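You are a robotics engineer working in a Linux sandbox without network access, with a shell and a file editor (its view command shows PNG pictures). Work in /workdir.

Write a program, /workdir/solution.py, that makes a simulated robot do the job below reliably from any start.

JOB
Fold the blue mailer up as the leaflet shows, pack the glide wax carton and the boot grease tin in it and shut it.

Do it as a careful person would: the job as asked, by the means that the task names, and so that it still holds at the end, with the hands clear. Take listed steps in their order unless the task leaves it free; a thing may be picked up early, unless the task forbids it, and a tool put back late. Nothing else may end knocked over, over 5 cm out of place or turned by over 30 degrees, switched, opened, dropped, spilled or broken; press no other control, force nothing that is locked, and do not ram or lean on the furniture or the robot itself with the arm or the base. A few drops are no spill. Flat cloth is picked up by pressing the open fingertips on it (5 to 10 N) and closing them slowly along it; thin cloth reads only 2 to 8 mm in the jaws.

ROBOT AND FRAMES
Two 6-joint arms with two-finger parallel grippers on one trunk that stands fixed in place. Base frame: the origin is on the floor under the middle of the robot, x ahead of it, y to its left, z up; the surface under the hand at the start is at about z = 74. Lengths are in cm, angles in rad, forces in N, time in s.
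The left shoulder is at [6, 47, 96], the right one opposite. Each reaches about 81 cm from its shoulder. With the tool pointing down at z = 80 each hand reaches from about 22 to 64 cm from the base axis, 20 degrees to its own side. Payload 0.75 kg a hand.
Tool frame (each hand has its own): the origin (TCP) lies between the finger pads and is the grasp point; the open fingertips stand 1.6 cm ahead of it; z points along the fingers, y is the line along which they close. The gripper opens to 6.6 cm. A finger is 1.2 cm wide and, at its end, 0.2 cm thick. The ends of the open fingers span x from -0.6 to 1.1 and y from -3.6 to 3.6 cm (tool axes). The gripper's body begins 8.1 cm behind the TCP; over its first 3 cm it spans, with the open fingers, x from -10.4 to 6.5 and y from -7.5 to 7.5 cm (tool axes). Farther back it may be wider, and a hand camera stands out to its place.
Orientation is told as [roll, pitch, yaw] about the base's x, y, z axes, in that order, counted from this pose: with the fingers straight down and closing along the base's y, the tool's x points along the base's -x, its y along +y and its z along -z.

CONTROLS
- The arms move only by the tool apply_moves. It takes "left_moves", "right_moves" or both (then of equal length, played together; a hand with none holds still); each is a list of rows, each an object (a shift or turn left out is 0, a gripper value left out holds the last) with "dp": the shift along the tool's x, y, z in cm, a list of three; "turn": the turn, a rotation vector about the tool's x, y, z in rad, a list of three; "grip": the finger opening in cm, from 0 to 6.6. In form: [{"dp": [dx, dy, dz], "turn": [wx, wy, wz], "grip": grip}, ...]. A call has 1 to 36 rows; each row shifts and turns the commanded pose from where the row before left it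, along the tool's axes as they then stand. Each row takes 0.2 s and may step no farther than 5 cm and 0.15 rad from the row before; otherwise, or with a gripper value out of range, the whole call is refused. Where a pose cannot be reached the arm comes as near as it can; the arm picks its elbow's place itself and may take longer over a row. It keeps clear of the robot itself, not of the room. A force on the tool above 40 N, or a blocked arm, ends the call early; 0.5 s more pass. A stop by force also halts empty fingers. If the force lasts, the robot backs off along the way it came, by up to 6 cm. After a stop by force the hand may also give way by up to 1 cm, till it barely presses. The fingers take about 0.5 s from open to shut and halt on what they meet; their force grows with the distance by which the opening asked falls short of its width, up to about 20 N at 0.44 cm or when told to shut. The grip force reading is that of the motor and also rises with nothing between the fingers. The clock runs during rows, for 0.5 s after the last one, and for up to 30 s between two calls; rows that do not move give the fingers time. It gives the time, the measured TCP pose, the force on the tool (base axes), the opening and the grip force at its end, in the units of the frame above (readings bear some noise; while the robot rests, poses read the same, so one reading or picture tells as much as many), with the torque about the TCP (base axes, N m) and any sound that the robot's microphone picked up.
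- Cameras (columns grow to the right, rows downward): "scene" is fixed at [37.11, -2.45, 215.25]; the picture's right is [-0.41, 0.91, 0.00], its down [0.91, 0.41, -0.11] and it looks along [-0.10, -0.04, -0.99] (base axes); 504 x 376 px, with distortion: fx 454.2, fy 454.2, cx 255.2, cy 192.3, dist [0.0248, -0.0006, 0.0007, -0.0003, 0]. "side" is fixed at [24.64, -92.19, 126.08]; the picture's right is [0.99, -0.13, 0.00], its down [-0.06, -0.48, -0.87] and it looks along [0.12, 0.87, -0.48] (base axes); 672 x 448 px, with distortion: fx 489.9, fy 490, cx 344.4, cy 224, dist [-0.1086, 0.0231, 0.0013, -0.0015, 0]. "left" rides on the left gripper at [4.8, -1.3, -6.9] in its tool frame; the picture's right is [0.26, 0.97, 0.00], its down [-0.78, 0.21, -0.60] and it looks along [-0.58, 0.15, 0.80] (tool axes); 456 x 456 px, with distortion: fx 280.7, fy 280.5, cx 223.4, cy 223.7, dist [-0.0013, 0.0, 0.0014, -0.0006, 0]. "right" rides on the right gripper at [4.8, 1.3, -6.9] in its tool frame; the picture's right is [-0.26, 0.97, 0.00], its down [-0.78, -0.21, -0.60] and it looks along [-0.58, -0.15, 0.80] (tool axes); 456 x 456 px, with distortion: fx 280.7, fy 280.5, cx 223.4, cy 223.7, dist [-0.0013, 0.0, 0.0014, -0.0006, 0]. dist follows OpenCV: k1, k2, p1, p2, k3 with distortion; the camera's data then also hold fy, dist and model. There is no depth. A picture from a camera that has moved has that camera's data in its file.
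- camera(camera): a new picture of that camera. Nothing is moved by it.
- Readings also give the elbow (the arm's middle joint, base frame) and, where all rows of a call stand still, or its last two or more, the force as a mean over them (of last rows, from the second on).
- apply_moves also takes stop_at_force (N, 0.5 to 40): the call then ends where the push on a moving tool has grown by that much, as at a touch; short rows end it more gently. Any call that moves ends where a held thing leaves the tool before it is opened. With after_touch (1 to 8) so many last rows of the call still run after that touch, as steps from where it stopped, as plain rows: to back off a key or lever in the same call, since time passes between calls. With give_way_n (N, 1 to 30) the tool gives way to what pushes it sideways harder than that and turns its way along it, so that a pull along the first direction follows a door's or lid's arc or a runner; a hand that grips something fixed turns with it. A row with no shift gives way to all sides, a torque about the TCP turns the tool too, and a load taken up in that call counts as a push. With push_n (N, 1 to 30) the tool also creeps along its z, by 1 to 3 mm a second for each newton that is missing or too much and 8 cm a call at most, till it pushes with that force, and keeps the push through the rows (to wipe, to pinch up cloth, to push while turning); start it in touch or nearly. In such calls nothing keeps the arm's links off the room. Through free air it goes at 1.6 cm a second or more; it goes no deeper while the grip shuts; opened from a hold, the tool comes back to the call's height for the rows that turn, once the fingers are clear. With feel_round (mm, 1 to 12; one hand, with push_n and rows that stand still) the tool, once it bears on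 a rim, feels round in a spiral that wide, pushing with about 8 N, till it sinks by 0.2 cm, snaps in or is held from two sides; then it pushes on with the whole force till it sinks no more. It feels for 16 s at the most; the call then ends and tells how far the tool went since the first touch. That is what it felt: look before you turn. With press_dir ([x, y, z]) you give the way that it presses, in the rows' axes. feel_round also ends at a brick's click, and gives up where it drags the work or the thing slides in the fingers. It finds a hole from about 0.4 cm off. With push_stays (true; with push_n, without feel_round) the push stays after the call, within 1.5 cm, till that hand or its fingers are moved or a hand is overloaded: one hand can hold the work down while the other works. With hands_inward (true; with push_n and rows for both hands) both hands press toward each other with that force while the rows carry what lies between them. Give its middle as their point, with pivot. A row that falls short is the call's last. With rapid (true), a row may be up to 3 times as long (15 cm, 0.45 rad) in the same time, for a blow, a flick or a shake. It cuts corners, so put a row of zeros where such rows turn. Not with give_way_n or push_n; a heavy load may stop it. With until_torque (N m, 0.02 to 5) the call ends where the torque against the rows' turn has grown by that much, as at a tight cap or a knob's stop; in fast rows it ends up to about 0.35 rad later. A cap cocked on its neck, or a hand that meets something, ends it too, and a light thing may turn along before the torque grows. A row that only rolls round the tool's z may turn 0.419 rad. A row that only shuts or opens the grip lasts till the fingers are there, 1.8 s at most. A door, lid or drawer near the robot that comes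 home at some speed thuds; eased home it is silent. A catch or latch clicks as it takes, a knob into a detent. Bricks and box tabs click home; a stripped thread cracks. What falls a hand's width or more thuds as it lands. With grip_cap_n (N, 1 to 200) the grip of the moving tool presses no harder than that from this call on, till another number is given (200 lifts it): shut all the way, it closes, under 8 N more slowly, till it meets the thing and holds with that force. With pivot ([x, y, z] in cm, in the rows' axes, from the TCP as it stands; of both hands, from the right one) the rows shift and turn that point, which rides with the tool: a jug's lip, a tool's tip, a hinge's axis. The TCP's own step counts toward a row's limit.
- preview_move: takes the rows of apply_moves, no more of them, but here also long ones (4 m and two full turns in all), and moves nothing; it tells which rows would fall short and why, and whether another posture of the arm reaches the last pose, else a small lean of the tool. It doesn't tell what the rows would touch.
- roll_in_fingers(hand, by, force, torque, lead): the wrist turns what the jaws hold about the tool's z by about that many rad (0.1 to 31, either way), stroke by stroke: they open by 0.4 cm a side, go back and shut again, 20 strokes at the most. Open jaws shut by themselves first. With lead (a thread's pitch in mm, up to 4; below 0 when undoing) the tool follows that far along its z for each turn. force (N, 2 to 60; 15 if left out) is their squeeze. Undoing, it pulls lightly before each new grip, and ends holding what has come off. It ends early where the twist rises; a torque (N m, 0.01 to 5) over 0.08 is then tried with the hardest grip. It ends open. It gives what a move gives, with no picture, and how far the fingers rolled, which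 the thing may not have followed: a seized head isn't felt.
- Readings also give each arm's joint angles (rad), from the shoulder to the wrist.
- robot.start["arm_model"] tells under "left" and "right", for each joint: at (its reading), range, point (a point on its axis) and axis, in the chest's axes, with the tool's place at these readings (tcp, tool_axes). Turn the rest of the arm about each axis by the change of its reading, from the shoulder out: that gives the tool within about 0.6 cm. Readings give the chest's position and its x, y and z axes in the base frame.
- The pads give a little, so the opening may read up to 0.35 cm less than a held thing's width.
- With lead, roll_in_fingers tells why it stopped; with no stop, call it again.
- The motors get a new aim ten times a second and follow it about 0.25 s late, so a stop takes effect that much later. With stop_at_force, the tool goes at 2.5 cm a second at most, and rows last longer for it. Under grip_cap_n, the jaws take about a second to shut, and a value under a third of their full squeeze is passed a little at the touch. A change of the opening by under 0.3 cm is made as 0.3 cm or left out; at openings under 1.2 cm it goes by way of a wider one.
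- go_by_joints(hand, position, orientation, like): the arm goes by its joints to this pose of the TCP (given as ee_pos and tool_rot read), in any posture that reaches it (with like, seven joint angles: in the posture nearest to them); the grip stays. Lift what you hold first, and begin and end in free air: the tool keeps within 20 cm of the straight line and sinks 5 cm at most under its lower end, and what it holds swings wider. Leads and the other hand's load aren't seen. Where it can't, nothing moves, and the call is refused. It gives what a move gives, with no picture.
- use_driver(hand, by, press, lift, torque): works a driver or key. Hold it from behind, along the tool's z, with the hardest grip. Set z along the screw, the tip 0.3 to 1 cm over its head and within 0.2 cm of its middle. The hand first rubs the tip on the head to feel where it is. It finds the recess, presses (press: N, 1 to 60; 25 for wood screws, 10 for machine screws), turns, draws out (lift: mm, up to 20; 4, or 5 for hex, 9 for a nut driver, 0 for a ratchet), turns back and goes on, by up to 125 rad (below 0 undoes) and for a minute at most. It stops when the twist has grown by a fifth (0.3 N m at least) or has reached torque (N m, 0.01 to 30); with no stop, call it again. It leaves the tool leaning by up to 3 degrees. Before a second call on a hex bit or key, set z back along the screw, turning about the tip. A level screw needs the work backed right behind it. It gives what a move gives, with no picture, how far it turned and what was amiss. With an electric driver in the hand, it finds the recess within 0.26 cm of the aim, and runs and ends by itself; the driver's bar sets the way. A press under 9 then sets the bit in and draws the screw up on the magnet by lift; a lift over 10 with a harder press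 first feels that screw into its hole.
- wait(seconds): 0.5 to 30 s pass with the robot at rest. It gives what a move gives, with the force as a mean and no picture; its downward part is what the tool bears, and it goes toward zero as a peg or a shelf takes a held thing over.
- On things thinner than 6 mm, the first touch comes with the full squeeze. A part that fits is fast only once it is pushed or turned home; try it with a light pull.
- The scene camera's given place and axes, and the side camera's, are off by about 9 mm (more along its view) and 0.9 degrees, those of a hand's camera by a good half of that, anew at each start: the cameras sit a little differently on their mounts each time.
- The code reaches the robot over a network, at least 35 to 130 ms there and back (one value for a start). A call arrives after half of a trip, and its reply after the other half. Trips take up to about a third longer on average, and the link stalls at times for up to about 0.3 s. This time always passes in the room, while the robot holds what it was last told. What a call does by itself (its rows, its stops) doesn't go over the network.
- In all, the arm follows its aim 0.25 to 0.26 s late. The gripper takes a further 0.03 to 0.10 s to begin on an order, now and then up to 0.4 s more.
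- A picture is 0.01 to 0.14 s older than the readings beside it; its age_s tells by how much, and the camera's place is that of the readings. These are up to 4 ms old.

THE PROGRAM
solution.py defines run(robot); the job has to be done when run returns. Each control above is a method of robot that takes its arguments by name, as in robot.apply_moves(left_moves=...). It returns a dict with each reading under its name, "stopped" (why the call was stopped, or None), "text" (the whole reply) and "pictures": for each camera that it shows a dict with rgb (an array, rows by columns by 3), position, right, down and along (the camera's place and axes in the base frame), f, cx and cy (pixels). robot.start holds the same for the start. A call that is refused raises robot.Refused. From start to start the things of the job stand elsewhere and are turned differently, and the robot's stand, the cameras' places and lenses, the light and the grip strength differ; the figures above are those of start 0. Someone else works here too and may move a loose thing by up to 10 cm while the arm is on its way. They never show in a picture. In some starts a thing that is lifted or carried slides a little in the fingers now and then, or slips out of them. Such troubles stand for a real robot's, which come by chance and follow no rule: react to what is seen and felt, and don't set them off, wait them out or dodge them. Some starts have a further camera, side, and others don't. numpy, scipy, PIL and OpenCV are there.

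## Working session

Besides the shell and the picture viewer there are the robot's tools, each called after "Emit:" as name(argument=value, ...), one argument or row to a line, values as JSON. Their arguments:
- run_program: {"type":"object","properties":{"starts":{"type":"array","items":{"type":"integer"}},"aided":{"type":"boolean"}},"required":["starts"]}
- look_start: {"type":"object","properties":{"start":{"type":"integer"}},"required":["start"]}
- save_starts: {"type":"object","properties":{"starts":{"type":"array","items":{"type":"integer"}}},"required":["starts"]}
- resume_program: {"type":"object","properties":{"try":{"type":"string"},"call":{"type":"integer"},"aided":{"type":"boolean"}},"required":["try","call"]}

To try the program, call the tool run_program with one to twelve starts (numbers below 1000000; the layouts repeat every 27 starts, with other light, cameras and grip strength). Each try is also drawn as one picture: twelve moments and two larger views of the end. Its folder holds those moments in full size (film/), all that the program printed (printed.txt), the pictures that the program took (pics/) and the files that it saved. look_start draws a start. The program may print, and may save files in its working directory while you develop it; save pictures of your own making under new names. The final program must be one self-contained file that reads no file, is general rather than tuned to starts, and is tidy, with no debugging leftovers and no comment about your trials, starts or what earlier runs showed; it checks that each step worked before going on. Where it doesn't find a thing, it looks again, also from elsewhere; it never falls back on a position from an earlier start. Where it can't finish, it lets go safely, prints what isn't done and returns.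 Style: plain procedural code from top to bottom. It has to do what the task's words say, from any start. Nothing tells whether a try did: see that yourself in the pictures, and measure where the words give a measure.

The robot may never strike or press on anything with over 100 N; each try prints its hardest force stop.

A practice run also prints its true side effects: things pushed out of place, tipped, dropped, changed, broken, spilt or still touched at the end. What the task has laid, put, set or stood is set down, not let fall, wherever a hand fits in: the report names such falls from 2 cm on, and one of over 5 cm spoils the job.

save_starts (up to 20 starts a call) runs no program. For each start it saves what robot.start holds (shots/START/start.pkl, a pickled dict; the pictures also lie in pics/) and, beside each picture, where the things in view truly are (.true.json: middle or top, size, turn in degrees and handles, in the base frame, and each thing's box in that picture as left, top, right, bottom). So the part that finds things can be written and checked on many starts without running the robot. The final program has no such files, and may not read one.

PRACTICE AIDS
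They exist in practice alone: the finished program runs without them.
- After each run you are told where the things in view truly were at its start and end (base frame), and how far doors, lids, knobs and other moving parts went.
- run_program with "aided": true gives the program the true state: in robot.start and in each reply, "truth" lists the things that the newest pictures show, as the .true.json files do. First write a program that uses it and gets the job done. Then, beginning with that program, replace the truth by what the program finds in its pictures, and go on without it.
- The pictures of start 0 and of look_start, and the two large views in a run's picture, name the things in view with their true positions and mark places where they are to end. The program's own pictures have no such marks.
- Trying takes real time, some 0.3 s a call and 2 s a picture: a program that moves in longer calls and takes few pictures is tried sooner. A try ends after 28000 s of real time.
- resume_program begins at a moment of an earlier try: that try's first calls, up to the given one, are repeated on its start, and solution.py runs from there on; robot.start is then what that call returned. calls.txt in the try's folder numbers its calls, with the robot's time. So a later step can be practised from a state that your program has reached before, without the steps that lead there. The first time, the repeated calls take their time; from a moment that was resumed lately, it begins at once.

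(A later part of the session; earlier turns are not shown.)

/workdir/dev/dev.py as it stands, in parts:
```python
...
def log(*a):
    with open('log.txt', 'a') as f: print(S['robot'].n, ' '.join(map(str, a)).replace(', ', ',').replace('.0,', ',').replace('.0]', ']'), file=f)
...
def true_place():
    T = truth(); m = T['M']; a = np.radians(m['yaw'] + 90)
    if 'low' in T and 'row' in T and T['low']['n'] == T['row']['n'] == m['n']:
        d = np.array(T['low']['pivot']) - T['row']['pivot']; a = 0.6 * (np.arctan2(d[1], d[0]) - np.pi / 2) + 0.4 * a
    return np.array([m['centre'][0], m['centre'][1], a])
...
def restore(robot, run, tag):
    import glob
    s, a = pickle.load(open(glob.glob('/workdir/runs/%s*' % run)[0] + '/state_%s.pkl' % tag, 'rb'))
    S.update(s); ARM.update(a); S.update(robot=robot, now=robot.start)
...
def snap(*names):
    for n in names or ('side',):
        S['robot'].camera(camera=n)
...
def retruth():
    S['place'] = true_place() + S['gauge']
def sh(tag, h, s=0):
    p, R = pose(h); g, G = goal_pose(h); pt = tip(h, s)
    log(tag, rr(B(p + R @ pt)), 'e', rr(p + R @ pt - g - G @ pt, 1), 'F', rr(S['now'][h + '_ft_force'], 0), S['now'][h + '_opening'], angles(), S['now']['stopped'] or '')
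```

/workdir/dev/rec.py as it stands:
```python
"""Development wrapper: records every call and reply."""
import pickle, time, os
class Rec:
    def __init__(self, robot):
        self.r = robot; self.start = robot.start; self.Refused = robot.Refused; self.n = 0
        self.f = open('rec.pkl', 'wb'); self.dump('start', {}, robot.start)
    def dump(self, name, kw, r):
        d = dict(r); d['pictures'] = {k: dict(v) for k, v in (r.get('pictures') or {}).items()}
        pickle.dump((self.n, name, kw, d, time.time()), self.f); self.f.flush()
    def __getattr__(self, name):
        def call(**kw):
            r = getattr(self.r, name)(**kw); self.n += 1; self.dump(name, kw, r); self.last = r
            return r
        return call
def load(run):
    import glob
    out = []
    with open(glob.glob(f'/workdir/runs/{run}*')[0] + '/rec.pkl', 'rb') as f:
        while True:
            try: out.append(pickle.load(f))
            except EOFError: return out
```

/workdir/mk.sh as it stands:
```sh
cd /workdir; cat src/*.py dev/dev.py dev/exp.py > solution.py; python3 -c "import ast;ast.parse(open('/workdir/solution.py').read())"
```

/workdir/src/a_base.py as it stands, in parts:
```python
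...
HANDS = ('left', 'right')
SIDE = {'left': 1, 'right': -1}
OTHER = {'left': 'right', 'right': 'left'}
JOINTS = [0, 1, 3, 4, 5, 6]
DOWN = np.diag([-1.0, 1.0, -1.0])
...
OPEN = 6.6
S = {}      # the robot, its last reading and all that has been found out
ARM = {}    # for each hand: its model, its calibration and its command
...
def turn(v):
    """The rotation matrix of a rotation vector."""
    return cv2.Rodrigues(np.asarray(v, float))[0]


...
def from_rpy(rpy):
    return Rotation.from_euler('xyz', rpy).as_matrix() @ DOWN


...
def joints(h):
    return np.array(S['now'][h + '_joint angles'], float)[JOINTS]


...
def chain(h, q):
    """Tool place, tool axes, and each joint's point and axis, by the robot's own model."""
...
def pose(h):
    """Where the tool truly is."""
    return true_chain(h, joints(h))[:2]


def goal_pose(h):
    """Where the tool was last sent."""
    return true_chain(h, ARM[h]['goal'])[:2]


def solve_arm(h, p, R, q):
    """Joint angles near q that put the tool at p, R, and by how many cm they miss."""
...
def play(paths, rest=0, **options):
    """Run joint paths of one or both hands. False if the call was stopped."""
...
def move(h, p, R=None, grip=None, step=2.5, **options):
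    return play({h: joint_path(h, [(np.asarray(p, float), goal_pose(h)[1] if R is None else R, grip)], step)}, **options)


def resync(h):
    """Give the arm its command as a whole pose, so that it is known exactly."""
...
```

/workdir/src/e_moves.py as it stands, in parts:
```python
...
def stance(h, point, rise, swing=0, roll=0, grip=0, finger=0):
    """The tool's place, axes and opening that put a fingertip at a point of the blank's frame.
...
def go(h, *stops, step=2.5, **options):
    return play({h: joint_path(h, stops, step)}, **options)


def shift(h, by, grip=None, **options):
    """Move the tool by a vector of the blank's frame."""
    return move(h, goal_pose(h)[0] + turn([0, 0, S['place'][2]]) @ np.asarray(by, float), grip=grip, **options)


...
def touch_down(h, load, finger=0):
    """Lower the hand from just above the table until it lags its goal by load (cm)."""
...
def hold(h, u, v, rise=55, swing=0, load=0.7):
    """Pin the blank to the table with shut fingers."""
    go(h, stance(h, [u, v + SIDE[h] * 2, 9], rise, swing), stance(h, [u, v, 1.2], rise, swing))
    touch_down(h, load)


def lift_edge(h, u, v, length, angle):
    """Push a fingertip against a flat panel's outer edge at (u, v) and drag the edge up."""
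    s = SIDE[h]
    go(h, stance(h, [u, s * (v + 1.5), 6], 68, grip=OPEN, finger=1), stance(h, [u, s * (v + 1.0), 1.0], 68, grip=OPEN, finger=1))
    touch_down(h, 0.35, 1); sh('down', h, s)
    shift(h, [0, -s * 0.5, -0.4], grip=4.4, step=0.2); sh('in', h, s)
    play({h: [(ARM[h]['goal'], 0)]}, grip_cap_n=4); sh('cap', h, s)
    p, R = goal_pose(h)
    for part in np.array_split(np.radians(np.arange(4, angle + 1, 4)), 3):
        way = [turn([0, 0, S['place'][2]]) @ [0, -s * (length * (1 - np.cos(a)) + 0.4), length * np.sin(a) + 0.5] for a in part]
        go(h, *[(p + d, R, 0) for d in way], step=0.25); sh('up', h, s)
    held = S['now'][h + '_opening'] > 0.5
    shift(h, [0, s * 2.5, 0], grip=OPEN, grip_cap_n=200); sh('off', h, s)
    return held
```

View /workdir/start0/pics/000_scene.png

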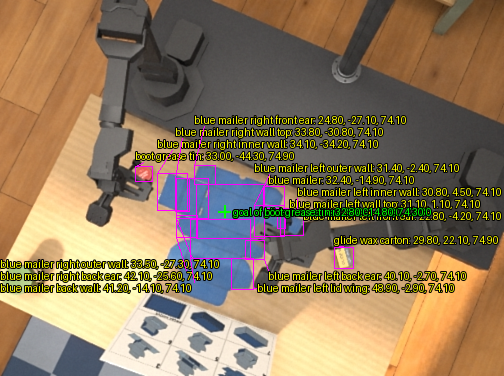

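View /workdir/start0/pics/000_side.png

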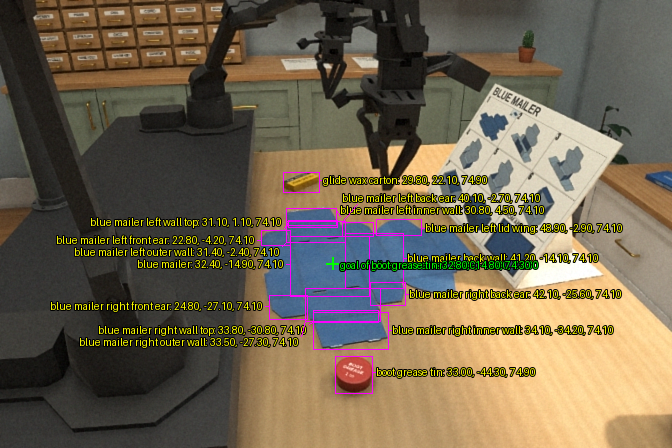

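```bash
cd /workdir; cat runs/020*/log.txt; cat runs/018*/log.txt | cut -c1-170 | head -40; cat dev/shape.py dev/clear.py; ls runs/020*; cat start0/pics/000_scene.true.json 2>/dev/null | head -c 300; python3 -c "
import json
for t in json.load(open('shots/13/pics/000_scene.true.json')) if isinstance(json.load(open('shots/13/pics/000_scene.true.json')),list) else json.load(open('shots/13/pics/000_scene.true.json'))['things']: print(t)
" | cut -c1-330
```

```text
9 hold [3.42,2.56,0.44] e [0.4,-0.4,0.9] F [-6,6,12] 0.0 M[37,-0.1],-1  
13 down [8.35,-15.06,0.14] e [0.3,0.1,0.4] F [-6,-5,13] 6.6 M[37.1,-0.1],-1  
14 in [8.69,-14.19,0.12] e [0.7,-0.5,0.4] F [-14,-13,11] 4.45 M[37.1,-0.1],-1  
15 cap [8.93,-14.04,0.06] e [0.9,-0.9,0.1] F [-6,-10,11] 3.2 M[37.2,0],0  
16 up [9.17,-13.67,1.15] e [1.1,-1.6,-0.6] F [2,-5,-6] 1.98 M[37.2,0.2],1 rbe=11 
17 up [7.99,-10.73,2.92] e [-0,0.1,-0.2] F [3,1,-6] 0.0 M[37.3,0.2],1  
18 up [8.03,-10.36,3.74] e [0,-0.1,-0.3] F [2,1,-6] 0.0 M[37.3,0.2],1  
19 off [7.89,-16.13,2.53] e [-0.1,-0.3,-0.3] F [8,4,-6] 6.6 M[37.3,0.2],1  
19 SAVED ear
20 a [9.35,-15.48,0.83] e [0.3,0,0] F [-8,-3,6] 0.0 M[37.3,0.2],1  
21 b [9.29,-14.96,0.46] e [0.3,0,0] F [-7,-3,5] 0.0 M[37.3,0.2],1  
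22 c [9.52,-12.03,0.69] e [0.2,-0,-0] F [-7,-4,4] 0.0 M[37.3,0.2],1  
23 d [9.98,-9.34,1.22] e [-0,0.2,0] F [-8,-4,6] 0.0 M[37.3,0.2],1  
25 w30 [9.85,-8.76,2.03] e [0,0,-0.1] F [-9,-4,5] 0.0 M[37.3,0.2],1  
26 w50 [8.92,-8.92,3.33] e [0,-0.1,-0.1] F [-10,-4,5] 0.0 M[37.3,0.2],1  
28 w70 [7.72,-8.93,4.25] e [0.1,-0.1,-0.1] F [-12,-4,4] 0.0 M[37.3,0.2],1  
29 w85 [6.09,-8.95,4.08] e [-0.3,-0.2,-0.6] F [11,6,-9] 0.0 M[37.3,0.2],1  
30 w98 [5,-9.02,4.09] e [-0.4,-0.2,-0.7] F [13,6,-8] 0.0 M[37.3,0.1],1  
32 held [4.96,-9.06,4.08] e [-0.4,-0.3,-0.7] F [11,4,-6] 0.0 M[37.3,0.1],1  
33 rest [5.03,-25.14,13.72] e [0,-0.1,-0.3] F [10,1,-4] 0.0 M[37.3,0.1],1  
33 SAVED back1
6 down [8.65,-15.59,0.37] e [0.4,-0.1,0.4] F [-10,-6,12] 6.55 M[38,-0.4],-2 rbe=7 
7 under [9.58,-14.36,0.32] e [1.2,-1.4,0.3] F [-11,-14,15] 6.55 M[38,-0.4],-2 rbe=7 
8 ear 56 [8.73,-11.57,2.85] e [0.4,-0.5,-0.5] F [1,-2,-7] 6.58 M[38.1,-0.4],-2 rbe=51 
9 rest [8.41,-14.08,6.2] e [0.1,-0.1,-0.3] F [8,5,-7] 6.55 M[38.1,-0.4],-2 rbe=22 
10 wait 2 M[38.1,-0.4],-2 rbe=22
12 ear 90 [8.72,-9.43,3.89] e [0.4,-0.3,-0.1] F [-6,-7,4] 0.0 M[38.3,-0.5],0 rbe=86 
13 rest [8.1,-16.17,5.76] e [-0.2,-0.2,-0.2] F [8,4,-7] 0.0 M[38.3,-0.5],0 rbe=42 
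14 wait 2 M[38.3,-0.5],0 rbe=42
16 ear 90 [8.71,-9.41,3.86] e [0.4,-0.2,-0.1] F [-7,-6,5] 0.0 M[38.3,-0.5],0 rbe=88 
17 rest [8.3,-16.21,5.77] e [-0,-0.2,-0.2] F [8,4,-8] 0.0 M[38.3,-0.5],0 rbe=45 
18 wait 2 M[38.3,-0.5],0 rbe=45
20 ear 90 [8.72,-9.37,3.82] e [0.4,-0.4,-0.1] F [-7,-6,5] 0.0 M[38.3,-0.5],0 rbe=90 
21 wait 20 M[38.3,-0.5],0 rbe=93
22 rest [8.1,-16.22,5.73] e [-0.2,-0.2,-0.3] F [8,4,-8] 0.0 M[38.3,-0.5],0 rbe=54 
23 wait 2 M[38.3,-0.5],0 rbe=54
25 ear 120 [8.71,-7.5,3.43] e [0.4,-0.3,-0] F [-6,-6,4] 0.0 M[38.3,-0.5],0 rbe=121 
26 rest [8.24,-16.04,5.63] e [-0.1,-0,-0.4] F [8,4,-8] 0.0 M[38.3,-0.5],0 rbe=62 
27 wait 2 M[38.3,-0.5],0 rbe=62
29 ear 150 [8.62,-6.05,2.11] e [0.3,-0.2,-0.1] F [-5,-7,7] 0.0 M[38.3,-0.5],0 rbe=153 
30 rest [8.29,-16.03,5.68] e [-0,-0,-0.3] F [9,5,-8] 0.0 M[38.3,-0.5],0 rbe=79 
31 wait 2 M[38.3,-0.5],0 rbe=79
33 ear 174 [8.82,-5.27,1.06] e [0.5,-0,0.5] F [-8,-9,12] 0.0 M[38.4,-0.5],0 rbe=172 
34 rest [8.1,-16.15,5.57] e [-0.2,-0.1,-0.4] F [9,3,-6] 0.0 M[38.4,-0.5],0 rbe=94 
35 wait 2 M[38.4,-0.5],0 rbe=94
37 ear 174 [8.77,-5.27,1.01] e [0.5,-0,0.4] F [-8,-8,12] 0.0 M[38.5,-0.6],1 rbe=172 
38 wait 10 M[38.5,-0.6],1 rbe=172
39 rest [8.19,-16.24,5.75] e [-0.1,-0.2,-0.2] F [8,4,-8] 0.0 M[38.5,-0.6],1 rbe=104 
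40 wait 2 M[38.5,-0.6],1 rbe=104
41 wait 20 M[38.5,-0.6],1 rbe=104
import numpy as np
import functools
def box(x,y,z,step=0.8):
    g=[np.linspace(a,b,max(2,int(abs(b-a)/step)+2)) for a,b in (x,y,z)]
    P=np.array(np.meshgrid(*g)).reshape(3,-1).T
    m=sum((P[:,i]==g[i][0])|(P[:,i]==g[i][-1]) for i in range(3))>=1
    return P[m]
@functools.lru_cache(None)
def gripper(g,hand='right'):
    parts={}
    for s,n in((1,'f+'),(-1,'f-')):
        P=[]
        for d in np.arange(0,9.01,0.4):
            x0,x1=-0.19-0.196*d,0.85+0.222*min(d,7); t=min(0.2+0.37*d,2.9)
            P+=[[x,s*(g/2+y),1.64-d] for x in np.linspace(x0,x1,4) for y in (0,t)]
        parts[n]=np.array(P)
    parts['rail']=box((-2.8,2.8),(-7.5,7.5),(-9.6,-7.4))
    parts['body']=box((-2.6,2.6),(-3.2,3.2),(-21,-9.6),1.5)
    parts['d405']=np.r_[box((-10.8,-6),(-2.1,2.1),(-12.5,-8.8)),box((-6,-2.6),(-1.5,1.5),(-13,-11))]
    y=1.5 if hand=='right' else -1.5; parts['cam']=box((3,6.6),(y-1,y+1),(-9.2,-7.0))
    return parts
"""Clearances in the blank's frame (z=0 table). exec after src files."""
import sys; sys.path.insert(0,'/workdir/dev')
for f in ('a_base','b_cal','c_box'): exec(open('/workdir/src/%s.py'%f).read())
from shape import gripper
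import pickle
from scipy.spatial import cKDTree
_s,_a=pickle.load(open('/workdir/runs/010_start13/state_cal.pkl','rb')); ARM.update(_a)
def poly_dist(P,poly):
    poly=np.array(poly,float); a=poly; b=np.roll(poly,-1,0); d=b-a
    rel=P[:,None,:2]-a; t=np.clip((rel*d).sum(-1)/(d*d).sum(-1),0,1)
    e=np.linalg.norm(rel-t[...,None]*d,axis=-1).min(1)
    cr=d[:,0]*rel[...,1]-d[:,1]*rel[...,0]; ins=(cr<=1e-9).all(1)|(cr>=-1e-9).all(1)
    z=P[:,2]-0.15; d=np.hypot(np.where(ins,0,e),z)-0.15
    if ins.any() and z[ins].max()>0>z[ins].min(): d=d*0-min(z[ins].max(),-z[ins].min(),e[ins].max())-0.15
    return d
def cloud(h,at,R,g,s=0,skip=0.0):
    p=np.array(at)-R@[0.3,s*g/2,1.64]
    return {k:(P[P[:,2]<1.64-skip] if k[0]=='f' and skip else P)@R.T+p for k,P in gripper(round(g,1),h).items()}
def clearance(h,at,R,g,angles,s=0,skip=1.0,xc=36,other=None,ignore=()):
    out={}; poses=panel_poses(angles)
    for k,P in cloud(h,at,R,g,s,skip).items():
        for n,(A,t) in poses.items():
            if n not in ignore: out[k+'/'+n]=poly_dist((P-t)@A,PANELS[n][3]).min()
        out[k+'/table']=P[:,2].min()
        out[k+'/plate']=np.linalg.norm(np.maximum(0,np.c_[P[:,0]+xc-16.5,4.3-P[:,2],P[:,2]-9.3]),axis=1).min()-1
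        if other is not None: out[k+'/hand']=cKDTree(np.vstack(list(other.values()))).query(P)[0].min()-0.3
    return out
def worst(c,n=3): return ' '.join('%s=%.1f'%(k,v) for k,v in sorted(c.items(),key=lambda kv:kv[1])[:n])
def reach(h,at,R,g=0,s=0,xc=36,yc=0):
    p=np.array(at)-R@[0.3,s*g/2,1.64]+[xc,yc,TABLE]
    q,m=solve_arm(h,np.array([36,SIDE[h]*20,88.]),DOWN,np.array([0.6,0.2,1.8,0,1.1,0.6])); p0,R0=true_chain(h,q)[:2]; w=turn_of(R@R0.T)
    for i in range(1,9): q,m=solve_arm(h,p0+(p-p0)*i/8,turn(w*i/8)@R0,q)
    return q,m
def tool(s,el,az,roll=0):
    e,a=np.radians([el,az]); f=np.array([np.cos(e)*np.sin(a),s*np.cos(e)*np.cos(a),np.sin(e)])
    return about(EZ,-s*az)@about(EX,-s*(90-el))@DOWN@about(EZ,s*roll)
calls.txt
film
film.png
log.txt
pics
printed.txt
rec.pkl
solution.py
state_back1.pkl
state_ear.pkl
{'name': 'blue mailer', 'centre': [36.8, 0.3, 74.1], 'size': [18.6, 11.3, 0.3], 'yaw': -91.0, 'tilt': 0, 'foot_top_z': [74.0, 74.3], 'box': [215, 182, 281, 267]}
{'name': 'glide wax carton', 'centre': [48.6, 25.7, 74.9], 'size': [8.5, 4.2, 1.8], 'yaw': -35.0, 'tilt': 0, 'foot_top_z': [74.0, 75.8], 'box': [228, 112, 261, 131]}
{'name': 'blue mailer inside', 'top': [37.2, 0.2, 74.3], 'size': [14.2, 8.6], 'yaw': -91.0}
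{'name': 'boot grease tin', 'centre': [44.0, -35.3, 74.9], 'size': [5.2, 5.2, 1.9], 'yaw': -97.0, 'tilt': 0, 'foot_top_z': [74.0, 75.9], 'box': [345, 328, 370, 353]}
{'name': 'blue mailer right wall top', 'centre': [36.5, -15.7, 74.1], 'moves': 'turns', 'axis': [-1.0, 0.02, 0.0], 'pivot': [36.5, -15.4, 74.1], 'now': 0.0, 'shut_open': [90.0, 0.0], 'box': [263, 287, 272, 292]}
{'name': 'blue mailer right outer wall', 'centre': [36.6, -12.2, 74.1], 'moves': 'turns', 'axis': [-1.0, 0.02, 0.0], 'pivot': [36.6, -9.1, 74.1], 'now': -0.0, 'shut_open': [90.0, 0.0], 'box': [250, 261, 268, 291]}
{'name': 'blue mailer right inner wall', 'centre': [36.5, -19.2, 74.1], 'handles': [[36.4, -21.5, 74.1]], 'moves': 'turns', 'axis': [-1.0, 0.02, 0.0], 'pivot': [36.5, -16.1, 74.1], 'now': 0.0, 'shut_open': [90.0, 0.0], 'box': [265, 278, 316, 301]}
{'name': 'blue mailer right back ear', 'centre': [45.3, -11.4, 74.1], 'handles': [[44.8, -13.3, 74.1]], 'moves': 'turns', 'axis': [-1.0, 0.02, 0.0], 'pivot': [45.5, -8.9, 74.1], 'now': 0.0, 'shut_open': [90.0, 0.0]}
{'name': 'blue mailer right front ear', 'centre': [27.9, -11.1, 74.1], 'handles': [[28.3, -13.0, 74.1]], 'moves': 'turns', 'axis': [-1.0, 0.02, 0.0], 'pivot': [27.8, -8.6, 74.1], 'now': -0.0, 'shut_open': [90.0, 0.0], 'box': [227, 266, 258, 294]}
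{'name': 'blue mailer left outer wall', 'centre': [37.0, 12.7, 74.1], 'moves': 'turns', 'axis': [1.0, -0.02, 0.0], 'pivot': [37.0, 9.6, 74.1], 'now': -0.0, 'shut_open': [90.0, 0.0], 'box': [205, 161, 255, 201]}
{'name': 'blue mailer left front ear', 'centre': [28.3, 11.9, 74.1], 'handles': [[28.8, 13.8, 74.1]], 'moves': 'turns', 'axis': [1.0, -0.02, 0.0], 'pivot': [28.1, 9.4, 74.1], 'now': -0.0, 'shut_open': [90.0, 0.0], 'box': [191, 187, 214, 214]}
{'name': 'blue mailer right lid wing', 'centre': [54.1, -10.6, 74.1], 'handles': [[55.2, -12.9, 74.1]], 'moves': 'turns', 'axis': [-1.0, 0.02, 0.0], 'pivot': [53.9, -8.3, 74.1], 'now': 0.0, 'shut_open': [90.0, 0.0], 'box': [325, 222, 351, 239]}
{'name': 'blue mailer left wall top', 'centre': [37.1, 16.2, 74.1], 'moves': 'turns', 'axis': [1.0, -0.02, 0.0], 'pivot': [37.1, 15.9, 74.1], 'now': 0.0, 'shut_open': [90.0, 0.0], 'box': [205, 161, 242, 180]}
{'name': 'blue mailer back wall', 'centre': [45.6, 0.1, 74.1], 'moves': 'turns', 'axis': [-0.02, -1.0, 0.0], 'pivot': [42.5, 0.1, 74.1], 'now': -0.0, 'shut_open': [90.0, 0.0], 'box': [256, 172, 294, 215]}
{'name': 'blue mailer left inner wall', 'centre': [37.2, 19.7, 74.1], 'handles': [[37.2, 22.0, 74.1]], 'moves': 'turns', 'axis': [1.0, -0.02, 0.0], 'pivot': [37.1, 16.6, 74.1], 'now': 0.0, 'shut_open': [90.0, 0.0], 'box': [196, 143, 241, 178]}
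{'name': 'blue mailer front wall', 'centre': [28.0, 0.4, 74.1], 'moves': 'turns', 'axis': [0.02, 1.0, 0.0], 'pivot': [31.2, 0.4, 74.1], 'now': 0.0, 'shut_open': [90.0, 0.0], 'box': [194, 203, 249, 278]}
```

```bash
cd /workdir; cat dev/kfit.py; cat > dev/kfit2.py <<'EOF'
import sys; sys.path.insert(0,'/workdir/dev')
for f in ('a_base','b_cal','c_box'): exec(open('/workdir/src/%s.py'%f).read())
import pickle
from rec import load
s,a=pickle.load(open('/workdir/runs/010_start13/state_cal.pkl','rb')); ARM.update(a)
for h in HANDS: ARM[h]['cal']=ARM[h]['cal']*0
X={h:[] for h in HANDS}
for run in ('020',):
    cmd={}
    for n,name,kw,r,t in load(run):
        if name=='go_by_joints': cmd[kw['hand']]=(np.array(kw['position']),from_rpy(kw['orientation']))
        if name=='apply_moves':
            for h in HANDS:
                if h+'_moves' in kw and h in cmd:
                    p,R=cmd[h]
                    for row in kw[h+'_moves']:
                        p=p+R@np.array(row.get('dp',[0,0,0])); R=R@turn(row.get('turn',[0,0,0]))
                    cmd[h]=p,R
                    q=np.array(r[h+'_joint angles'])[JOINTS]; qc,m=solve_arm(h,p,R,q)
                    at,A,pts,ax=chain(h,q)
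                    tau=-(np.cross(ax,(at-pts)/100)@np.array(r[h+'_ft_force'])+ax@np.array(r[h+'_moment']))
                    X[h].append(np.r_[qc-q,tau]); print(n,h[0],np.round((qc-q)*1000),np.round(tau,2))
for h in HANDS:
    x=np.array(X[h])
    if len(x)>5: print(h,[np.round(np.polyfit(x[:,j],x[:,6+j],1),2) for j in range(6)])
EOF
python3 dev/kfit2.py
```

```text
exec(open('/workdir/dev/sagfit.py').read().split("if __name__")[0])
np.set_printoptions(linewidth=200,suppress=True)
for run in sys.argv[1:]:
    rec={x[0]:x[3] for x in load(run)}
    D=data(run)
    for h in HANDS:
        E=[];T=[]
        for n,hh,qc,qm,hist,F,(p,R,pts,ax) in D:
            if hh!=h: continue
            T.append(np.cross(ax,(p-pts)/100)@np.array(F)+ax@np.array(rec[n][h+'_moment'])); E.append(qm-qc)
        E=np.array(E);T=np.array(T)
        f=[np.polyfit(T[:,j],E[:,j],1) for j in range(6)]
        print(run,h[0],len(E),'K',np.round([1/x[0] for x in f]),'off',np.round([1000*x[1] for x in f]),'sd',np.round([1000*np.std(E[:,j]-np.polyval(f[j],T[:,j])) for j in range(6)]),'Tsd',np.round(T.std(0),2))
4 r [ -0. -27.   2.  -1.  -7.   7.] [-0.17 -0.49  2.85 -0.32  1.88 -0.03]
6 l [  1.  -6. -12.  10.   0.  -9.] [-1.13  0.19 -2.45  0.38 -1.7   0.1 ]
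7 l [  1.  -5. -12.   9.   1. -13.] [-0.99  1.18 -1.95  0.27 -1.66  0.06]
8 l [  1.   2.  -8.   6.  -4. -14.] [-0.54  3.29 -1.2   0.12 -1.77  0.05]
9 l [  1.   8.  -9.   4.  -3. -13.] [-0.59  4.69  0.22 -0.17 -1.5   0.05]
10 r [  7.  -6.  -6.  11. -14. -12.] [-0.47  0.33 -2.24  0.33 -1.66  0.07]
11 r [  5. -10.  -2.   6. -13.  -8.] [-0.48  0.5  -1.82  0.26 -1.48  0.06]
12 r [  7.  -7.  -2.   6. -15. -10.] [ 0.04  2.18 -1.51  0.28 -1.76 -0.04]
13 r [  7.  -2.  -3.   3. -17. -16.] [ 0.24  4.51  0.02  0.04 -1.47 -0.15]
14 r [ 18.   3. -13.   4.  -9.  -2.] [ 0.64  2.18 -4.02  0.63 -2.93 -0.17]
15 r [ 27.  -4. -10.   7. -12.   3.] [ 1.89  3.1  -1.39  0.79 -1.58  0.09]
16 r [ 36. -40. -15.  12.   4.  10.] [ 2.9  -3.44 -2.14  0.93  0.22 -0.08]
17 r [ -0. -38.  -8.   2.  -4.  -1.] [ 0.7  -2.76 -0.65  0.25  0.48 -0.04]
18 r [  2. -36. -17.   1.   6.   2.] [ 0.43 -2.92 -1.02  0.23  0.46 -0.06]
19 r [  4. -32.  -7.  -2.  -3.   6.] [ 0.95 -1.69  1.57 -0.1   1.44 -0.07]
20 r [ 4. -7. -9.  3. -1. -0.] [-1.06  1.17 -1.68  0.52 -1.5   0.05]
21 r [ 3. -7. -8.  7. -4. -3.] [-0.98  0.96 -1.58  0.55 -1.48  0.08]
22 r [  2.  -5. -10.   7.   0.  -9.] [-0.72  0.67 -1.75  0.35 -1.27 -0.09]
23 r [ -2.  -2. -17.   7.   9.  -2.] [-1.3   1.38 -1.43  0.36 -1.45  0.01]
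25 r [ -4.  -5. -15.   1.   8.  -5.] [-1.41  0.86 -1.92  0.45 -1.55 -0.09]
26 r [ -1.  -2. -21.  -1.   8.   1.] [-1.85  0.65 -1.99  0.56 -1.9  -0.08]
28 r [  2.  -2. -18.   1.   9.   3.] [-2.3   0.18 -2.37  0.7  -2.28 -0.03]
29 r [  1. -37.  -6.  -0.   5.   3.] [ 2.22 -2.29  1.62 -0.36  3.17 -0.02]
30 r [  2. -37.  -9.  -2.  -1.   2.] [ 2.47 -2.07  2.04 -0.5   2.9  -0.04]
33 r [  2. -36.   1.  -1.  -3.   3.] [ 1.85 -1.3   2.16 -0.38  1.92 -0.05]
right [array([81.81, -0.31]), array([116.51,   1.96]), array([162.74,   0.67]), array([57.76,  0.07]), array([36.31, -0.38]), array([ 0.31, -0.03])]
```

```bash
cd /workdir; python3 dev/kfit.py 004 008_start13 008_start26 2>&1 | tail -8; cat dev/sagfit.py | head -30; python3 - <<'EOF'
import sys; sys.path.insert(0,'dev')
from rec import load
r=load('020')
print(r[15][3]['text'])
print(r[15][2])
import pprint
pprint.pprint(load('010')[0][3]['arm_model']['right'],width=200,compact=True)
EOF
```

```text
Traceback (most recent call last):
  File "/workdir/dev/kfit.py", line 4, in <module>
    rec={x[0]:x[3] for x in load(run)}
                            ~~~~^^^^^
  File "/workdir/dev/rec.py", line 18, in load
    with open(glob.glob(f'/workdir/runs/{run}*')[0] + '/rec.pkl', 'rb') as f:
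         ~~~~^^^^^^^^^^^^^^^^^^^^^^^^^^^^^^^^^^^^^^^^^^^^^^^^^^^^^^^^^^
FileNotFoundError: [Errno 2] No such file or directory: '/workdir/runs/004_start13/rec.pkl'
import sys; sys.path.insert(0,'/workdir/dev')
exec(open('/workdir/src/a_base.py').read())
from rec import load
class R0: pass
def data(run):
    rec=load(run); r=R0(); r.start=rec[0][3]; set_up(r)
    cmd={h:read_pose(h) for h in HANDS}; q={h:joints(h) for h in HANDS}; out=[]
    hist={h:[q[h]] for h in HANDS}
    for n,name,kw,rep,t in rec[1:]:
        S['now']=rep
        if name=='go_by_joints':
            h=kw['hand']; cmd[h]=np.array(kw['position']),from_rpy(kw['orientation']); q[h]=solve_arm(h,*cmd[h],joints(h))[0]; hist[h].append(q[h])
        if name!='apply_moves': continue
        for h in HANDS:
            rows=kw.get(h+'_moves')
            if not rows: continue
            p,R=cmd[h]
            for row in rows:
                p=p+R@np.array(row.get('dp',[0,0,0])); R=R@turn(row.get('turn',[0,0,0])); q[h]=solve_arm(h,p,R,q[h])[0]; hist[h].append(q[h])
            cmd[h]=p,R
            if not rep['stopped']: out.append((n,h,q[h].copy(),joints(h),np.array(hist[h]),rep[h+'_ft_force'],chain(h,joints(h))))
        if rep['stopped']:
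            for h in HANDS: cmd[h]=read_pose(h); q[h]=joints(h); hist[h]=[q[h]]
    return out
if __name__=='__main__':
    np.set_printoptions(linewidth=200,suppress=True)
    for n,h,qc,qm,hist,F,ch in data(sys.argv[1]):
        if n>int(sys.argv[2]): break
        d=hist[-1]-hist[-2]
        print(n,h[0],np.round(qc,1),'e',np.round(1000*(qm-qc)).astype(int),'d',np.round(1000*d).astype(int))
t: 63.2
left_ee_pos: [39.87, 3.33, 75.22]
left_tool_rot: [-0.593, -0.035, -0.07]
left_ft_force: [-3.9, 5.4, 12.1]
left_mean force: [-4.31, 6.05, 11.72]
left_moment: [-0.05, 0.1, -0.02]
left_opening: 0.0
left_gripper_force: 23.1
left_joint angles: [0.761, 0.796, 0.0, 1.548, 0.901, 0.555, -0.047]
left_elbow: [24.5, 29.32, 112.7]
right_ee_pos: [46.77, -13.64, 76.68]
right_tool_rot: [0.44, 0.038, -0.145]
right_ft_force: [-6.0, -10.0, 10.6]
right_mean force: [-7.28, -10.06, 10.93]
right_moment: [-0.44, 0.23, 0.19]
right_opening: 3.2
right_gripper_force: 1.6
right_joint angles: [0.553, 0.735, 0.0, 1.545, 0.585, 0.684, 0.279]
right_elbow: [26.9, -34.09, 114.3]
right joints allow a turn about the tool's z of: [2.793, -3.316]
chest position: [-0.03, 0.0, 95.98]
chest axes: [[1.0, 0.0, 0.0005], [0.0, 1.0, 0.0], [-0.0005, 0.0, 1.0]]
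{'right_moves': [{'dp': [0.0, 0.0, 0.0], 'turn': [0.0, 0.0, 0.0], 'grip': 0.0}], 'grip_cap_n': 4}
{'at': [0.77807, 0.39043, 0.0, 1.29852, 0.00279, 1.46887, 0.77336],
 'axis': [[0.0, 0.0, 1.0], [-0.7018, 0.7123, 0.0], [0.0, 0.0, 0.0], [-0.7018, 0.7123, 0.0], [0.7074, 0.6969, -0.118], [-0.7016, 0.7126, 0.0027], [-0.0136, -0.0095, -0.9999]],
 'point': [[6.0, -47.0, -4.81], [6.0, -47.0, 0.0], [6.0, -47.0, 0.0], [18.06, -35.12, 25.47], [32.2, -21.18, 23.11], [39.28, -14.21, 21.93], [39.14, -14.31, 11.46]],
 'range': [[-3.05433, 3.05433], [-1.81514, 1.22173], [0.0, 0.0], [0.03491, 3.10669], [-3.05433, 3.05433], [-1.8326, 2.19911], [-3.05433, 3.05433]],
 'slides': [False, False, False, False, False, False, False],
 'tcp': [39.01, -14.4, 1.96],
 'tool_axes': [[-0.9999, -0.0035, 0.0128], [-0.0036, 0.9999, -0.0094], [-0.0128, -0.0095, -0.9999]]}
```

```bash
cd /workdir; python3 - <<'EOF'
s=open('src/e_moves.py').read()
i=s.index('def lift_edge')
s=s[:i]+'''def swing_force(h, force):
    """Make the arm push inward about its first joint, the softest, with about this many N."""
    lever = np.linalg.norm((pose(h)[0] - ARM[h]['point'][0])[:2]) / 100
    ARM[h]['trim'][0] = -SIDE[h] * force * lever / 82


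def lift_edge(h, u, v, length, angle, force=5, rise=68):
    """Push a fingertip against a flat panel's outer edge at (u, v) and drag the edge up."""
    s = SIDE[h]
    go(h, stance(h, [u, s * (v + 1.5), 6], rise, grip=OPEN, finger=1), stance(h, [u, s * (v + 0.8), 1.0], rise, grip=OPEN, finger=1))
    touch_down(h, 0.25, 1); sh('down', h, s)
    shift(h, [0, -s * 0.8, 0], step=0.2); sh('in', h, s)
    swing_force(h, force)
    play({h: [(ARM[h]['goal'], OPEN)]}); sh('push', h, s)
    ARM[h]['goal'][0] = joints(h)[0]
    p, R = pose(h)
    for part in np.array_split(np.radians(np.arange(2, angle + 1, 2)), 3):
        way = [turn([0, 0, S['place'][2]]) @ [0, -s * length * (1 - np.cos(a)), length * np.sin(a)] for a in part]
        go(h, *[(p + d, R, OPEN) for d in way], step=0.25); sh('up', h, s)
    held = abs(joints(h)[0] - ARM[h]['goal'][0]) < 0.6 * abs(ARM[h]['trim'][0])
    swing_force(h, 0)
    shift(h, [0, s * 2.5, 0]); sh('off %d' % held, h, s)
    return held
'''
open('src/e_moves.py','w').write(s)
EOF
cat > dev/exp.py <<'EOF'
def run(robot):
    robot = Rec(robot); restore(robot, '010', 'cal'); snap('scene')
    S['gauge'] = S['place'] - true_place(); S['gauge'][2] = 0
    for h in HANDS: resync(h)
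    for h in ('right', 'left'):
        s = SIDE[h]; o = OTHER[h]
        move(h, [36, s * 25, 90], DOWN); snap(h)
        hold(o, 1, -s * 3); sh('hold', o); retruth()
        for u, v, L, ang in ((8.0, 14.2, 5.2, 32), (-8.0, 14.2, 5.2, 32), (18.7, 13.55, 5.35, 32), (0, 22.45, 9, 24)):
            log('---', h, u); snap('scene'); retruth()
            lift_edge(h, u, v, L, ang)
            shift(h, [0, 0, 5])
        shift(o, [0, 0, 8]); move(o, [36, -s * 25, 90], DOWN)
EOF
sh mk.sh; python3 dev/fake.py 010 34
```

```text
dry run ok
```

Emit:
resume_program(
  try="runs/010_start13",
  call=34,
  aided=true,
)

```text
start 13: the program ran to its end; ended at 181 s after 109 calls; force stops 0; side effects: none; picture: runs/021_start13/film.png
truly, at the start (base frame, cm): blue mailer middle [36.8, 0.3, 74.1], turned -91.0 degrees; glide wax carton middle [48.6, 25.7, 74.9], turned -35.0 degrees; blue mailer inside top [37.2, 0.2, 74.3], turned -91.0 degrees; boot grease tin middle [44.0, -35.3, 74.9], turned -97.0 degrees; blue mailer right wall top middle [36.5, -15.7, 74.1], turned to 0.0 degrees (shut 90.0, open 0.0); blue mailer right outer wall middle [36.6, -12.2, 74.1], turned to -0.0 degrees (shut 90.0, open 0.0); blue mailer right inner wall middle [36.5, -19.2, 74.1], turned to 0.0 degrees (shut 90.0, open 0.0); blue mailer right back ear middle [45.3, -11.4, 74.1], turned to 0.0 degrees (shut 90.0, open 0.0); blue mailer right front ear middle [27.9, -11.1, 74.1], turned to -0.0 degrees (shut 90.0, open 0.0); blue mailer left outer wall middle [37.0, 12.7, 74.1], turned to -0.0 degrees (shut 90.0, open 0.0); blue mailer left front ear middle [28.3, 11.9, 74.1], turned to -0.0 degrees (shut 90.0, open 0.0); blue mailer right lid wing middle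 [54.1, -10.6, 74.1], turned to 0.0 degrees (shut 90.0, open 0.0); blue mailer left wall top middle [37.1, 16.2, 74.1], turned to 0.0 degrees (shut 90.0, open 0.0); blue mailer back wall middle [45.6, 0.1, 74.1], turned to -0.0 degrees (shut 90.0, open 0.0); blue mailer left inner wall middle [37.2, 19.7, 74.1], turned to 0.0 degrees (shut 90.0, open 0.0); blue mailer front wall middle [28.0, 0.4, 74.1], turned to 0.0 degrees (shut 90.0, open 0.0)
truly, at the end (base frame, cm): blue mailer middle [37.4, 0.4, 74.2], turned -90.0 degrees; glide wax carton middle [48.6, 25.7, 74.9], turned -35.0 degrees; blue mailer inside top [37.8, 0.4, 74.3], turned -90.0 degrees; boot grease tin middle [44.0, -35.3, 74.9], turned -97.0 degrees; blue mailer left inner wall middle [37.4, 19.8, 74.2], turned to -0.0 degrees (shut 90.0, open 0.0); blue mailer left wall top middle [37.4, 16.4, 74.2], turned to 0.0 degrees (shut 90.0, open 0.0); blue mailer left outer wall middle [37.4, 12.9, 74.2], turned to -0.0 degrees (shut 90.0, open 0.0); blue mailer right inner wall middle [37.4, -19.0, 74.2], turned to 0.6 degrees (shut 90.0, open 0.0); blue mailer left back ear middle [46.1, 11.9, 74.2], turned to 0.0 degrees (shut 90.0, open 0.0); blue mailer right wall top middle [37.4, -15.6, 74.2], turned to 0.5 degrees (shut 90.0, open 0.0); blue mailer left front ear middle [28.7, 11.9, 74.2], turned to 0.2 degrees (shut 90.0, open 0.0); blue mailer right outer wall middle [37.4, -12.1, 74.2], turned to 0.0 degrees (shut 90.0, open 0.0); blue mailer right front ear middle [28.8, -11.1, 74.2], turned to 0.0 degrees (shut 90.0, open 0.0); blue mailer right back ear middle [46.1, -11.1, 74.2], turned to 0.0 degrees (shut 90.0, open 0.0); blue mailer left lid wing middle [54.9, 10.9, 74.2], turned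 to 0.0 degrees (shut 90.0, open 0.0); blue mailer back wall middle [46.2, 0.4, 74.1], turned to 0.0 degrees (shut 90.0, open 0.0)
truly, parts that move: blue mailer right wall top turns from 90 (shut) to 0 (open) degrees: 0 at the start, 0 to 2.2 on the way, 0.5 at the end; blue mailer right outer wall turns from 90 (shut) to 0 (open) degrees: -0 at the start, -0 to 3.1 on the way, 0 at the end; blue mailer right inner wall turns from 90 (shut) to 0 (open) degrees: 0 at the start, 0 to 2 on the way, 0.6 at the end; blue mailer right back ear turns from 90 (shut) to 0 (open) degrees: 0 at the start, 0 to 5.5 on the way, 0 at the end; blue mailer right front ear turns from 90 (shut) to 0 (open) degrees: -0 at the start, -0 to -0 on the way, 0 at the end; blue mailer left outer wall turns from 90 (shut) to 0 (open) degrees: -0 at the start, -0 to -0 on the way, -0 at the end; blue mailer left front ear turns from 90 (shut) to 0 (open) degrees: -0 at the start, -0 to 0.2 on the way, 0.2 at the end; blue mailer right lid wing turns from 90 (shut) to 0 (open) degrees: 0 at the start, 0 to 1 on the way, 0.9 at the end
```

```bash
cd /workdir; cut -c1-130 runs/021*/log.txt
```

```text
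9 hold [1.36,2.43,0.42] e [0.3,-0.6,0.9] F [-6,8,13] 0.0 M[37,0],-1  
9 --- right 8.0
14 down [8.28,-14.85,0.03] e [0.3,0.1,0.3] F [-7,-6,14] 6.6 M[37,-0.1],-1  
15 in [8.4,-14.75,0.06] e [0.4,-0.6,0.3] F [-14,-12,11] 6.6 M[37,-0.1],-1  
16 push [8.36,-14.71,0.04] e [0.3,-0.5,0.3] F [-4,-11,14] 6.6 M[37,-0.1],-1  
17 up [8.01,-14.33,0.69] e [-0.4,0.3,-0.4] F [2,-3,-8] 6.6 M[37,-0.1],-1 rbe=6 
18 up [7.36,-13.15,1.84] e [-1,1.2,-0.1] F [1,1,-8] 6.6 M[37,-0.1],-1  
19 up [7.29,-12.76,2.5] e [-1,1.2,-0.3] F [2,1,-8] 6.6 M[37,-0.1],-1  
20 off 0 [8.41,-16.79,2.59] e [0,-0.4,-0.2] F [12,6,-6] 6.6 M[37,-0.2],-1  
21 --- right -8.0
24 down [-7.91,-14.72,0.42] e [0.1,0.3,0.2] F [-4,-5,5] 6.6 M[37.1,-0.2],-1  
25 in [-7.84,-14.27,0.3] e [0.1,-0.1,0] F [-5,-6,5] 6.6 M[37.1,-0.2],-1  
26 push [-8.04,-14.1,0.29] e [-0.1,0.1,0] F [-3,-8,4] 6.6 M[37.1,-0.1],-1  
27 up [-8.86,-13.21,1.53] e [-0.8,0.8,0.2] F [-1,0,-8] 6.6 M[37.1,-0.1],-2  
28 up [-8.74,-12.94,2.39] e [-0.7,0.8,0.1] F [-0,0,-8] 6.6 M[37.1,-0.1],-2  
29 up [-8.75,-12.65,3.23] e [-0.7,0.7,0.2] F [0,0,-8] 6.6 M[37.1,-0.1],-2  
30 off 0 [-7.92,-15.86,3.17] e [0.1,-0,0.1] F [6,7,-7] 6.6 M[37.1,-0.1],-2  
31 --- right 18.7
36 down [18.86,-14.32,-0.05] e [0.1,0,0.2] F [-13,-9,7] 6.6 M[37.1,-0.1],-2  
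37 in [19.06,-14.09,0.02] e [0.3,-0.5,0.3] F [-11,-7,7] 6.6 M[37.1,-0.1],-2  
38 push [18.9,-13.79,-0.01] e [0.2,-0.2,0.3] F [-11,-10,6] 6.6 M[37.1,-0.1],-2  
39 up [18.06,-12.88,0.37] e [-0.8,0.8,-0.7] F [7,3,-8] 6.6 M[37.3,-0.1],0 rlw=1 
40 up [17.53,-11.76,1.27] e [-1.3,1.7,-0.7] F [4,3,-7] 6.6 M[37.3,-0.1],0  
41 up [17.53,-11.45,2.22] e [-1.3,1.6,-0.6] F [3,2,-7] 6.6 M[37.3,-0.1],0  
42 off 0 [18.53,-15.68,2.38] e [-0.4,-0.2,-0.5] F [19,8,-6] 6.6 M[37.3,-0.1],0  
43 --- right 0
47 down [0.22,-23.12,0.17] e [0.2,0.1,0.2] F [-4,-4,9] 6.6 M[37.3,-0.1],0  
48 in [0.3,-23.01,0.17] e [0.3,-0.6,0.2] F [-9,-11,12] 6.6 M[37.3,-0.1],0  
49 push [0.31,-22.85,0.17] e [0.3,-0.4,0.2] F [-5,-11,11] 6.6 M[37.3,-0.1],0  
50 up [0.09,-22.41,1.35] e [-0.2,0.3,-0.1] F [3,-2,-8] 6.6 M[37.3,-0.1],0 riw=2 row=3 rwt=2 
51 up [0.01,-21.61,2.8] e [-0.3,0.9,0.1] F [1,0,-6] 6.6 M[37.3,-0.1],0  
52 up [-0.06,-21.1,3.96] e [-0.4,1,0.1] F [1,-1,-9] 6.6 M[37.3,-0.1],0  
53 off 0 [0.37,-24.23,3.81] e [0.1,0.3,-0] F [8,4,-6] 6.6 M[37.3,-0.1],0  
62 hold [1.19,-2.44,0.4] e [0.2,0.6,0.9] F [-7,-7,12] 0.0 M[37.4,0.4],0  
62 --- left 8.0
67 down [8.14,14.92,0.18] e [0.1,-0.1,0.4] F [-11,9,11] 6.6 M[37.4,0.4],0  
68 in [8.2,14.83,0.11] e [0.2,0.6,0.4] F [-16,15,15] 6.6 M[37.4,0.4],0  
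69 push [8.21,14.75,0.15] e [0.2,0.5,0.4] F [-17,11,14] 6.6 M[37.4,0.5],0  
70 up [9.35,16.09,0.95] e [1.1,1.5,-0.3] F [2,0,-7] 6.6 M[37.4,0.5],0  
71 up [9.32,15.83,1.87] e [1.1,1.5,-0.2] F [1,0,-7] 6.6 M[37.5,0.5],0  
72 up [9.24,15.28,2.71] e [1,1.3,-0.2] F [-0,0,-7] 6.6 M[37.5,0.5],0  
73 off 0 [8.13,16.35,2.77] e [-0.1,-0.1,-0.1] F [11,-7,-5] 6.6 M[37.5,0.5],0  
74 --- left -8.0
77 down [-7.93,14.8,0.43] e [0,-0.2,0.2] F [-4,5,5] 6.6 M[37.5,0.5],0  
78 in [-7.9,14.39,0.24] e [0.1,0.2,-0] F [-8,13,9] 6.6 M[37.5,0.5],0  
79 push [-7.92,14.43,0.21] e [0,0.2,-0] F [-11,12,10] 6.6 M[37.5,0.5],0  
80 up [-7.04,14.57,1.36] e [0.9,0.3,0.1] F [-1,0,-7] 6.6 M[37.5,0.5],0  
81 up [-6.93,14.4,2.34] e [1,0.4,0.2] F [1,-1,-8] 6.6 M[37.5,0.5],0  
82 up [-6.79,14.16,3.14] e [1.1,0.5,0.2] F [-0,1,-7] 6.6 M[37.5,0.5],0  
83 off 0 [-7.76,15.98,3.19] e [0.2,-0.2,0.2] F [7,-7,-5] 6.6 M[37.5,0.5],0  
84 --- left 18.7
89 down [18.78,14.5,0.07] e [0,0.1,0.3] F [-14,8,9] 6.6 M[37.5,0.5],0  
90 in [19.04,14.33,0.09] e [0.3,0.8,0.4] F [-20,13,11] 6.6 M[37.5,0.5],0  
91 push [19.19,14.38,0.03] e [0.5,0.8,0.3] F [-4,-0,8] 6.6 M[37.5,0.5],0  
92 up [20.09,16.22,0.51] e [0.9,2,-0.6] F [-0,-2,-6] 6.6 M[37.5,0.6],0  
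93 up [20.49,16.02,1.67] e [1.3,2,-0.4] F [-1,1,-6] 6.6 M[37.5,0.6],0  
94 up [20.37,15.83,1.98] e [1.2,2.3,-0.9] F [2,-1,-6] 6.6 M[37.5,0.6],0  
95 off 0 [19.02,16.26,2.12] e [-0.2,0.2,-0.7] F [16,-9,-5] 6.6 M[37.5,0.6],0  
96 --- left 0
100 down [-0.01,23.28,0.22] e [-0,0,0.2] F [-8,6,10] 6.6 M[37.5,0.6],0  
101 in [0.07,23.25,0.16] e [0,0.8,0.2] F [-17,16,19] 6.6 M[37.5,0.6],0  
102 push [0.15,23.18,0.2] e [0.1,0.7,0.2] F [-16,11,19] 6.6 M[37.5,0.6],0  
103 up [0.77,23.89,1.42] e [0.6,0.8,-0] F [2,-1,-7] 6.6 M[37.5,0.6],0  
104 up [0.99,23.54,2.94] e [0.8,0.7,0.3] F [1,-1,-7] 6.6 M[37.5,0.6],0  
105 up [0.86,23.17,3.99] e [0.7,0.8,0.1] F [-1,0,-6] 6.6 M[37.5,0.6],0  
106 off 0 [0.03,24.89,3.7] e [-0.1,-0,-0.2] F [8,-5,-5] 6.6 M[37.5,0.6],0  
```

```bash
cd /workdir; python3 - <<'EOF'
s=open('src/e_moves.py').read()
i=s.index('def swing_force')
s=s[:i]+'''def swing_force(h, force):
    """Make the arm push inward about its first joint, the softest, with about this many N."""
    lever = np.linalg.norm((pose(h)[0] - ARM[h]['point'][0])[:2]) / 100
    ARM[h]['trim'][0] = force * lever / 82


def lift_edge(h, u, v, length, angle, force=8, rise=68):
    """Push a fingertip against a flat panel's outer edge at (u, v) and drag the edge up."""
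    s = SIDE[h]
    go(h, stance(h, [u, s * (v + 1.5), 6], rise, grip=OPEN, finger=1), stance(h, [u, s * (v + 0.8), 1.0], rise, grip=OPEN, finger=1))
    touch_down(h, 0.25, 1)
    swing_force(h, force)
    play({h: [(ARM[h]['goal'], OPEN)]}); sh('push', h, s)
    shift(h, [0, 0, 0.22], step=0.03); sh('ease', h, s)
    ARM[h]['goal'][0] = joints(h)[0]
    p, R = goal_pose(h)
    for part in np.array_split(np.radians(np.arange(1, angle + 1, 1)), 3):
        way = [turn([0, 0, S['place'][2]]) @ [0, -s * length * (1 - np.cos(a)), length * np.sin(a)] for a in part]
        go(h, *[(p + d, R, OPEN) for d in way], step=0.25); sh('up', h, s)
    held = abs(joints(h)[0] - ARM[h]['goal'][0]) < 0.6 * abs(ARM[h]['trim'][0])
    swing_force(h, 0)
    shift(h, [0, s * 2.5, 0]); sh('off %d' % held, h, s)
    return held
'''
open('src/e_moves.py','w').write(s)
EOF
sh mk.sh; python3 dev/fake.py 010 34
```

```text
dry run ok
```

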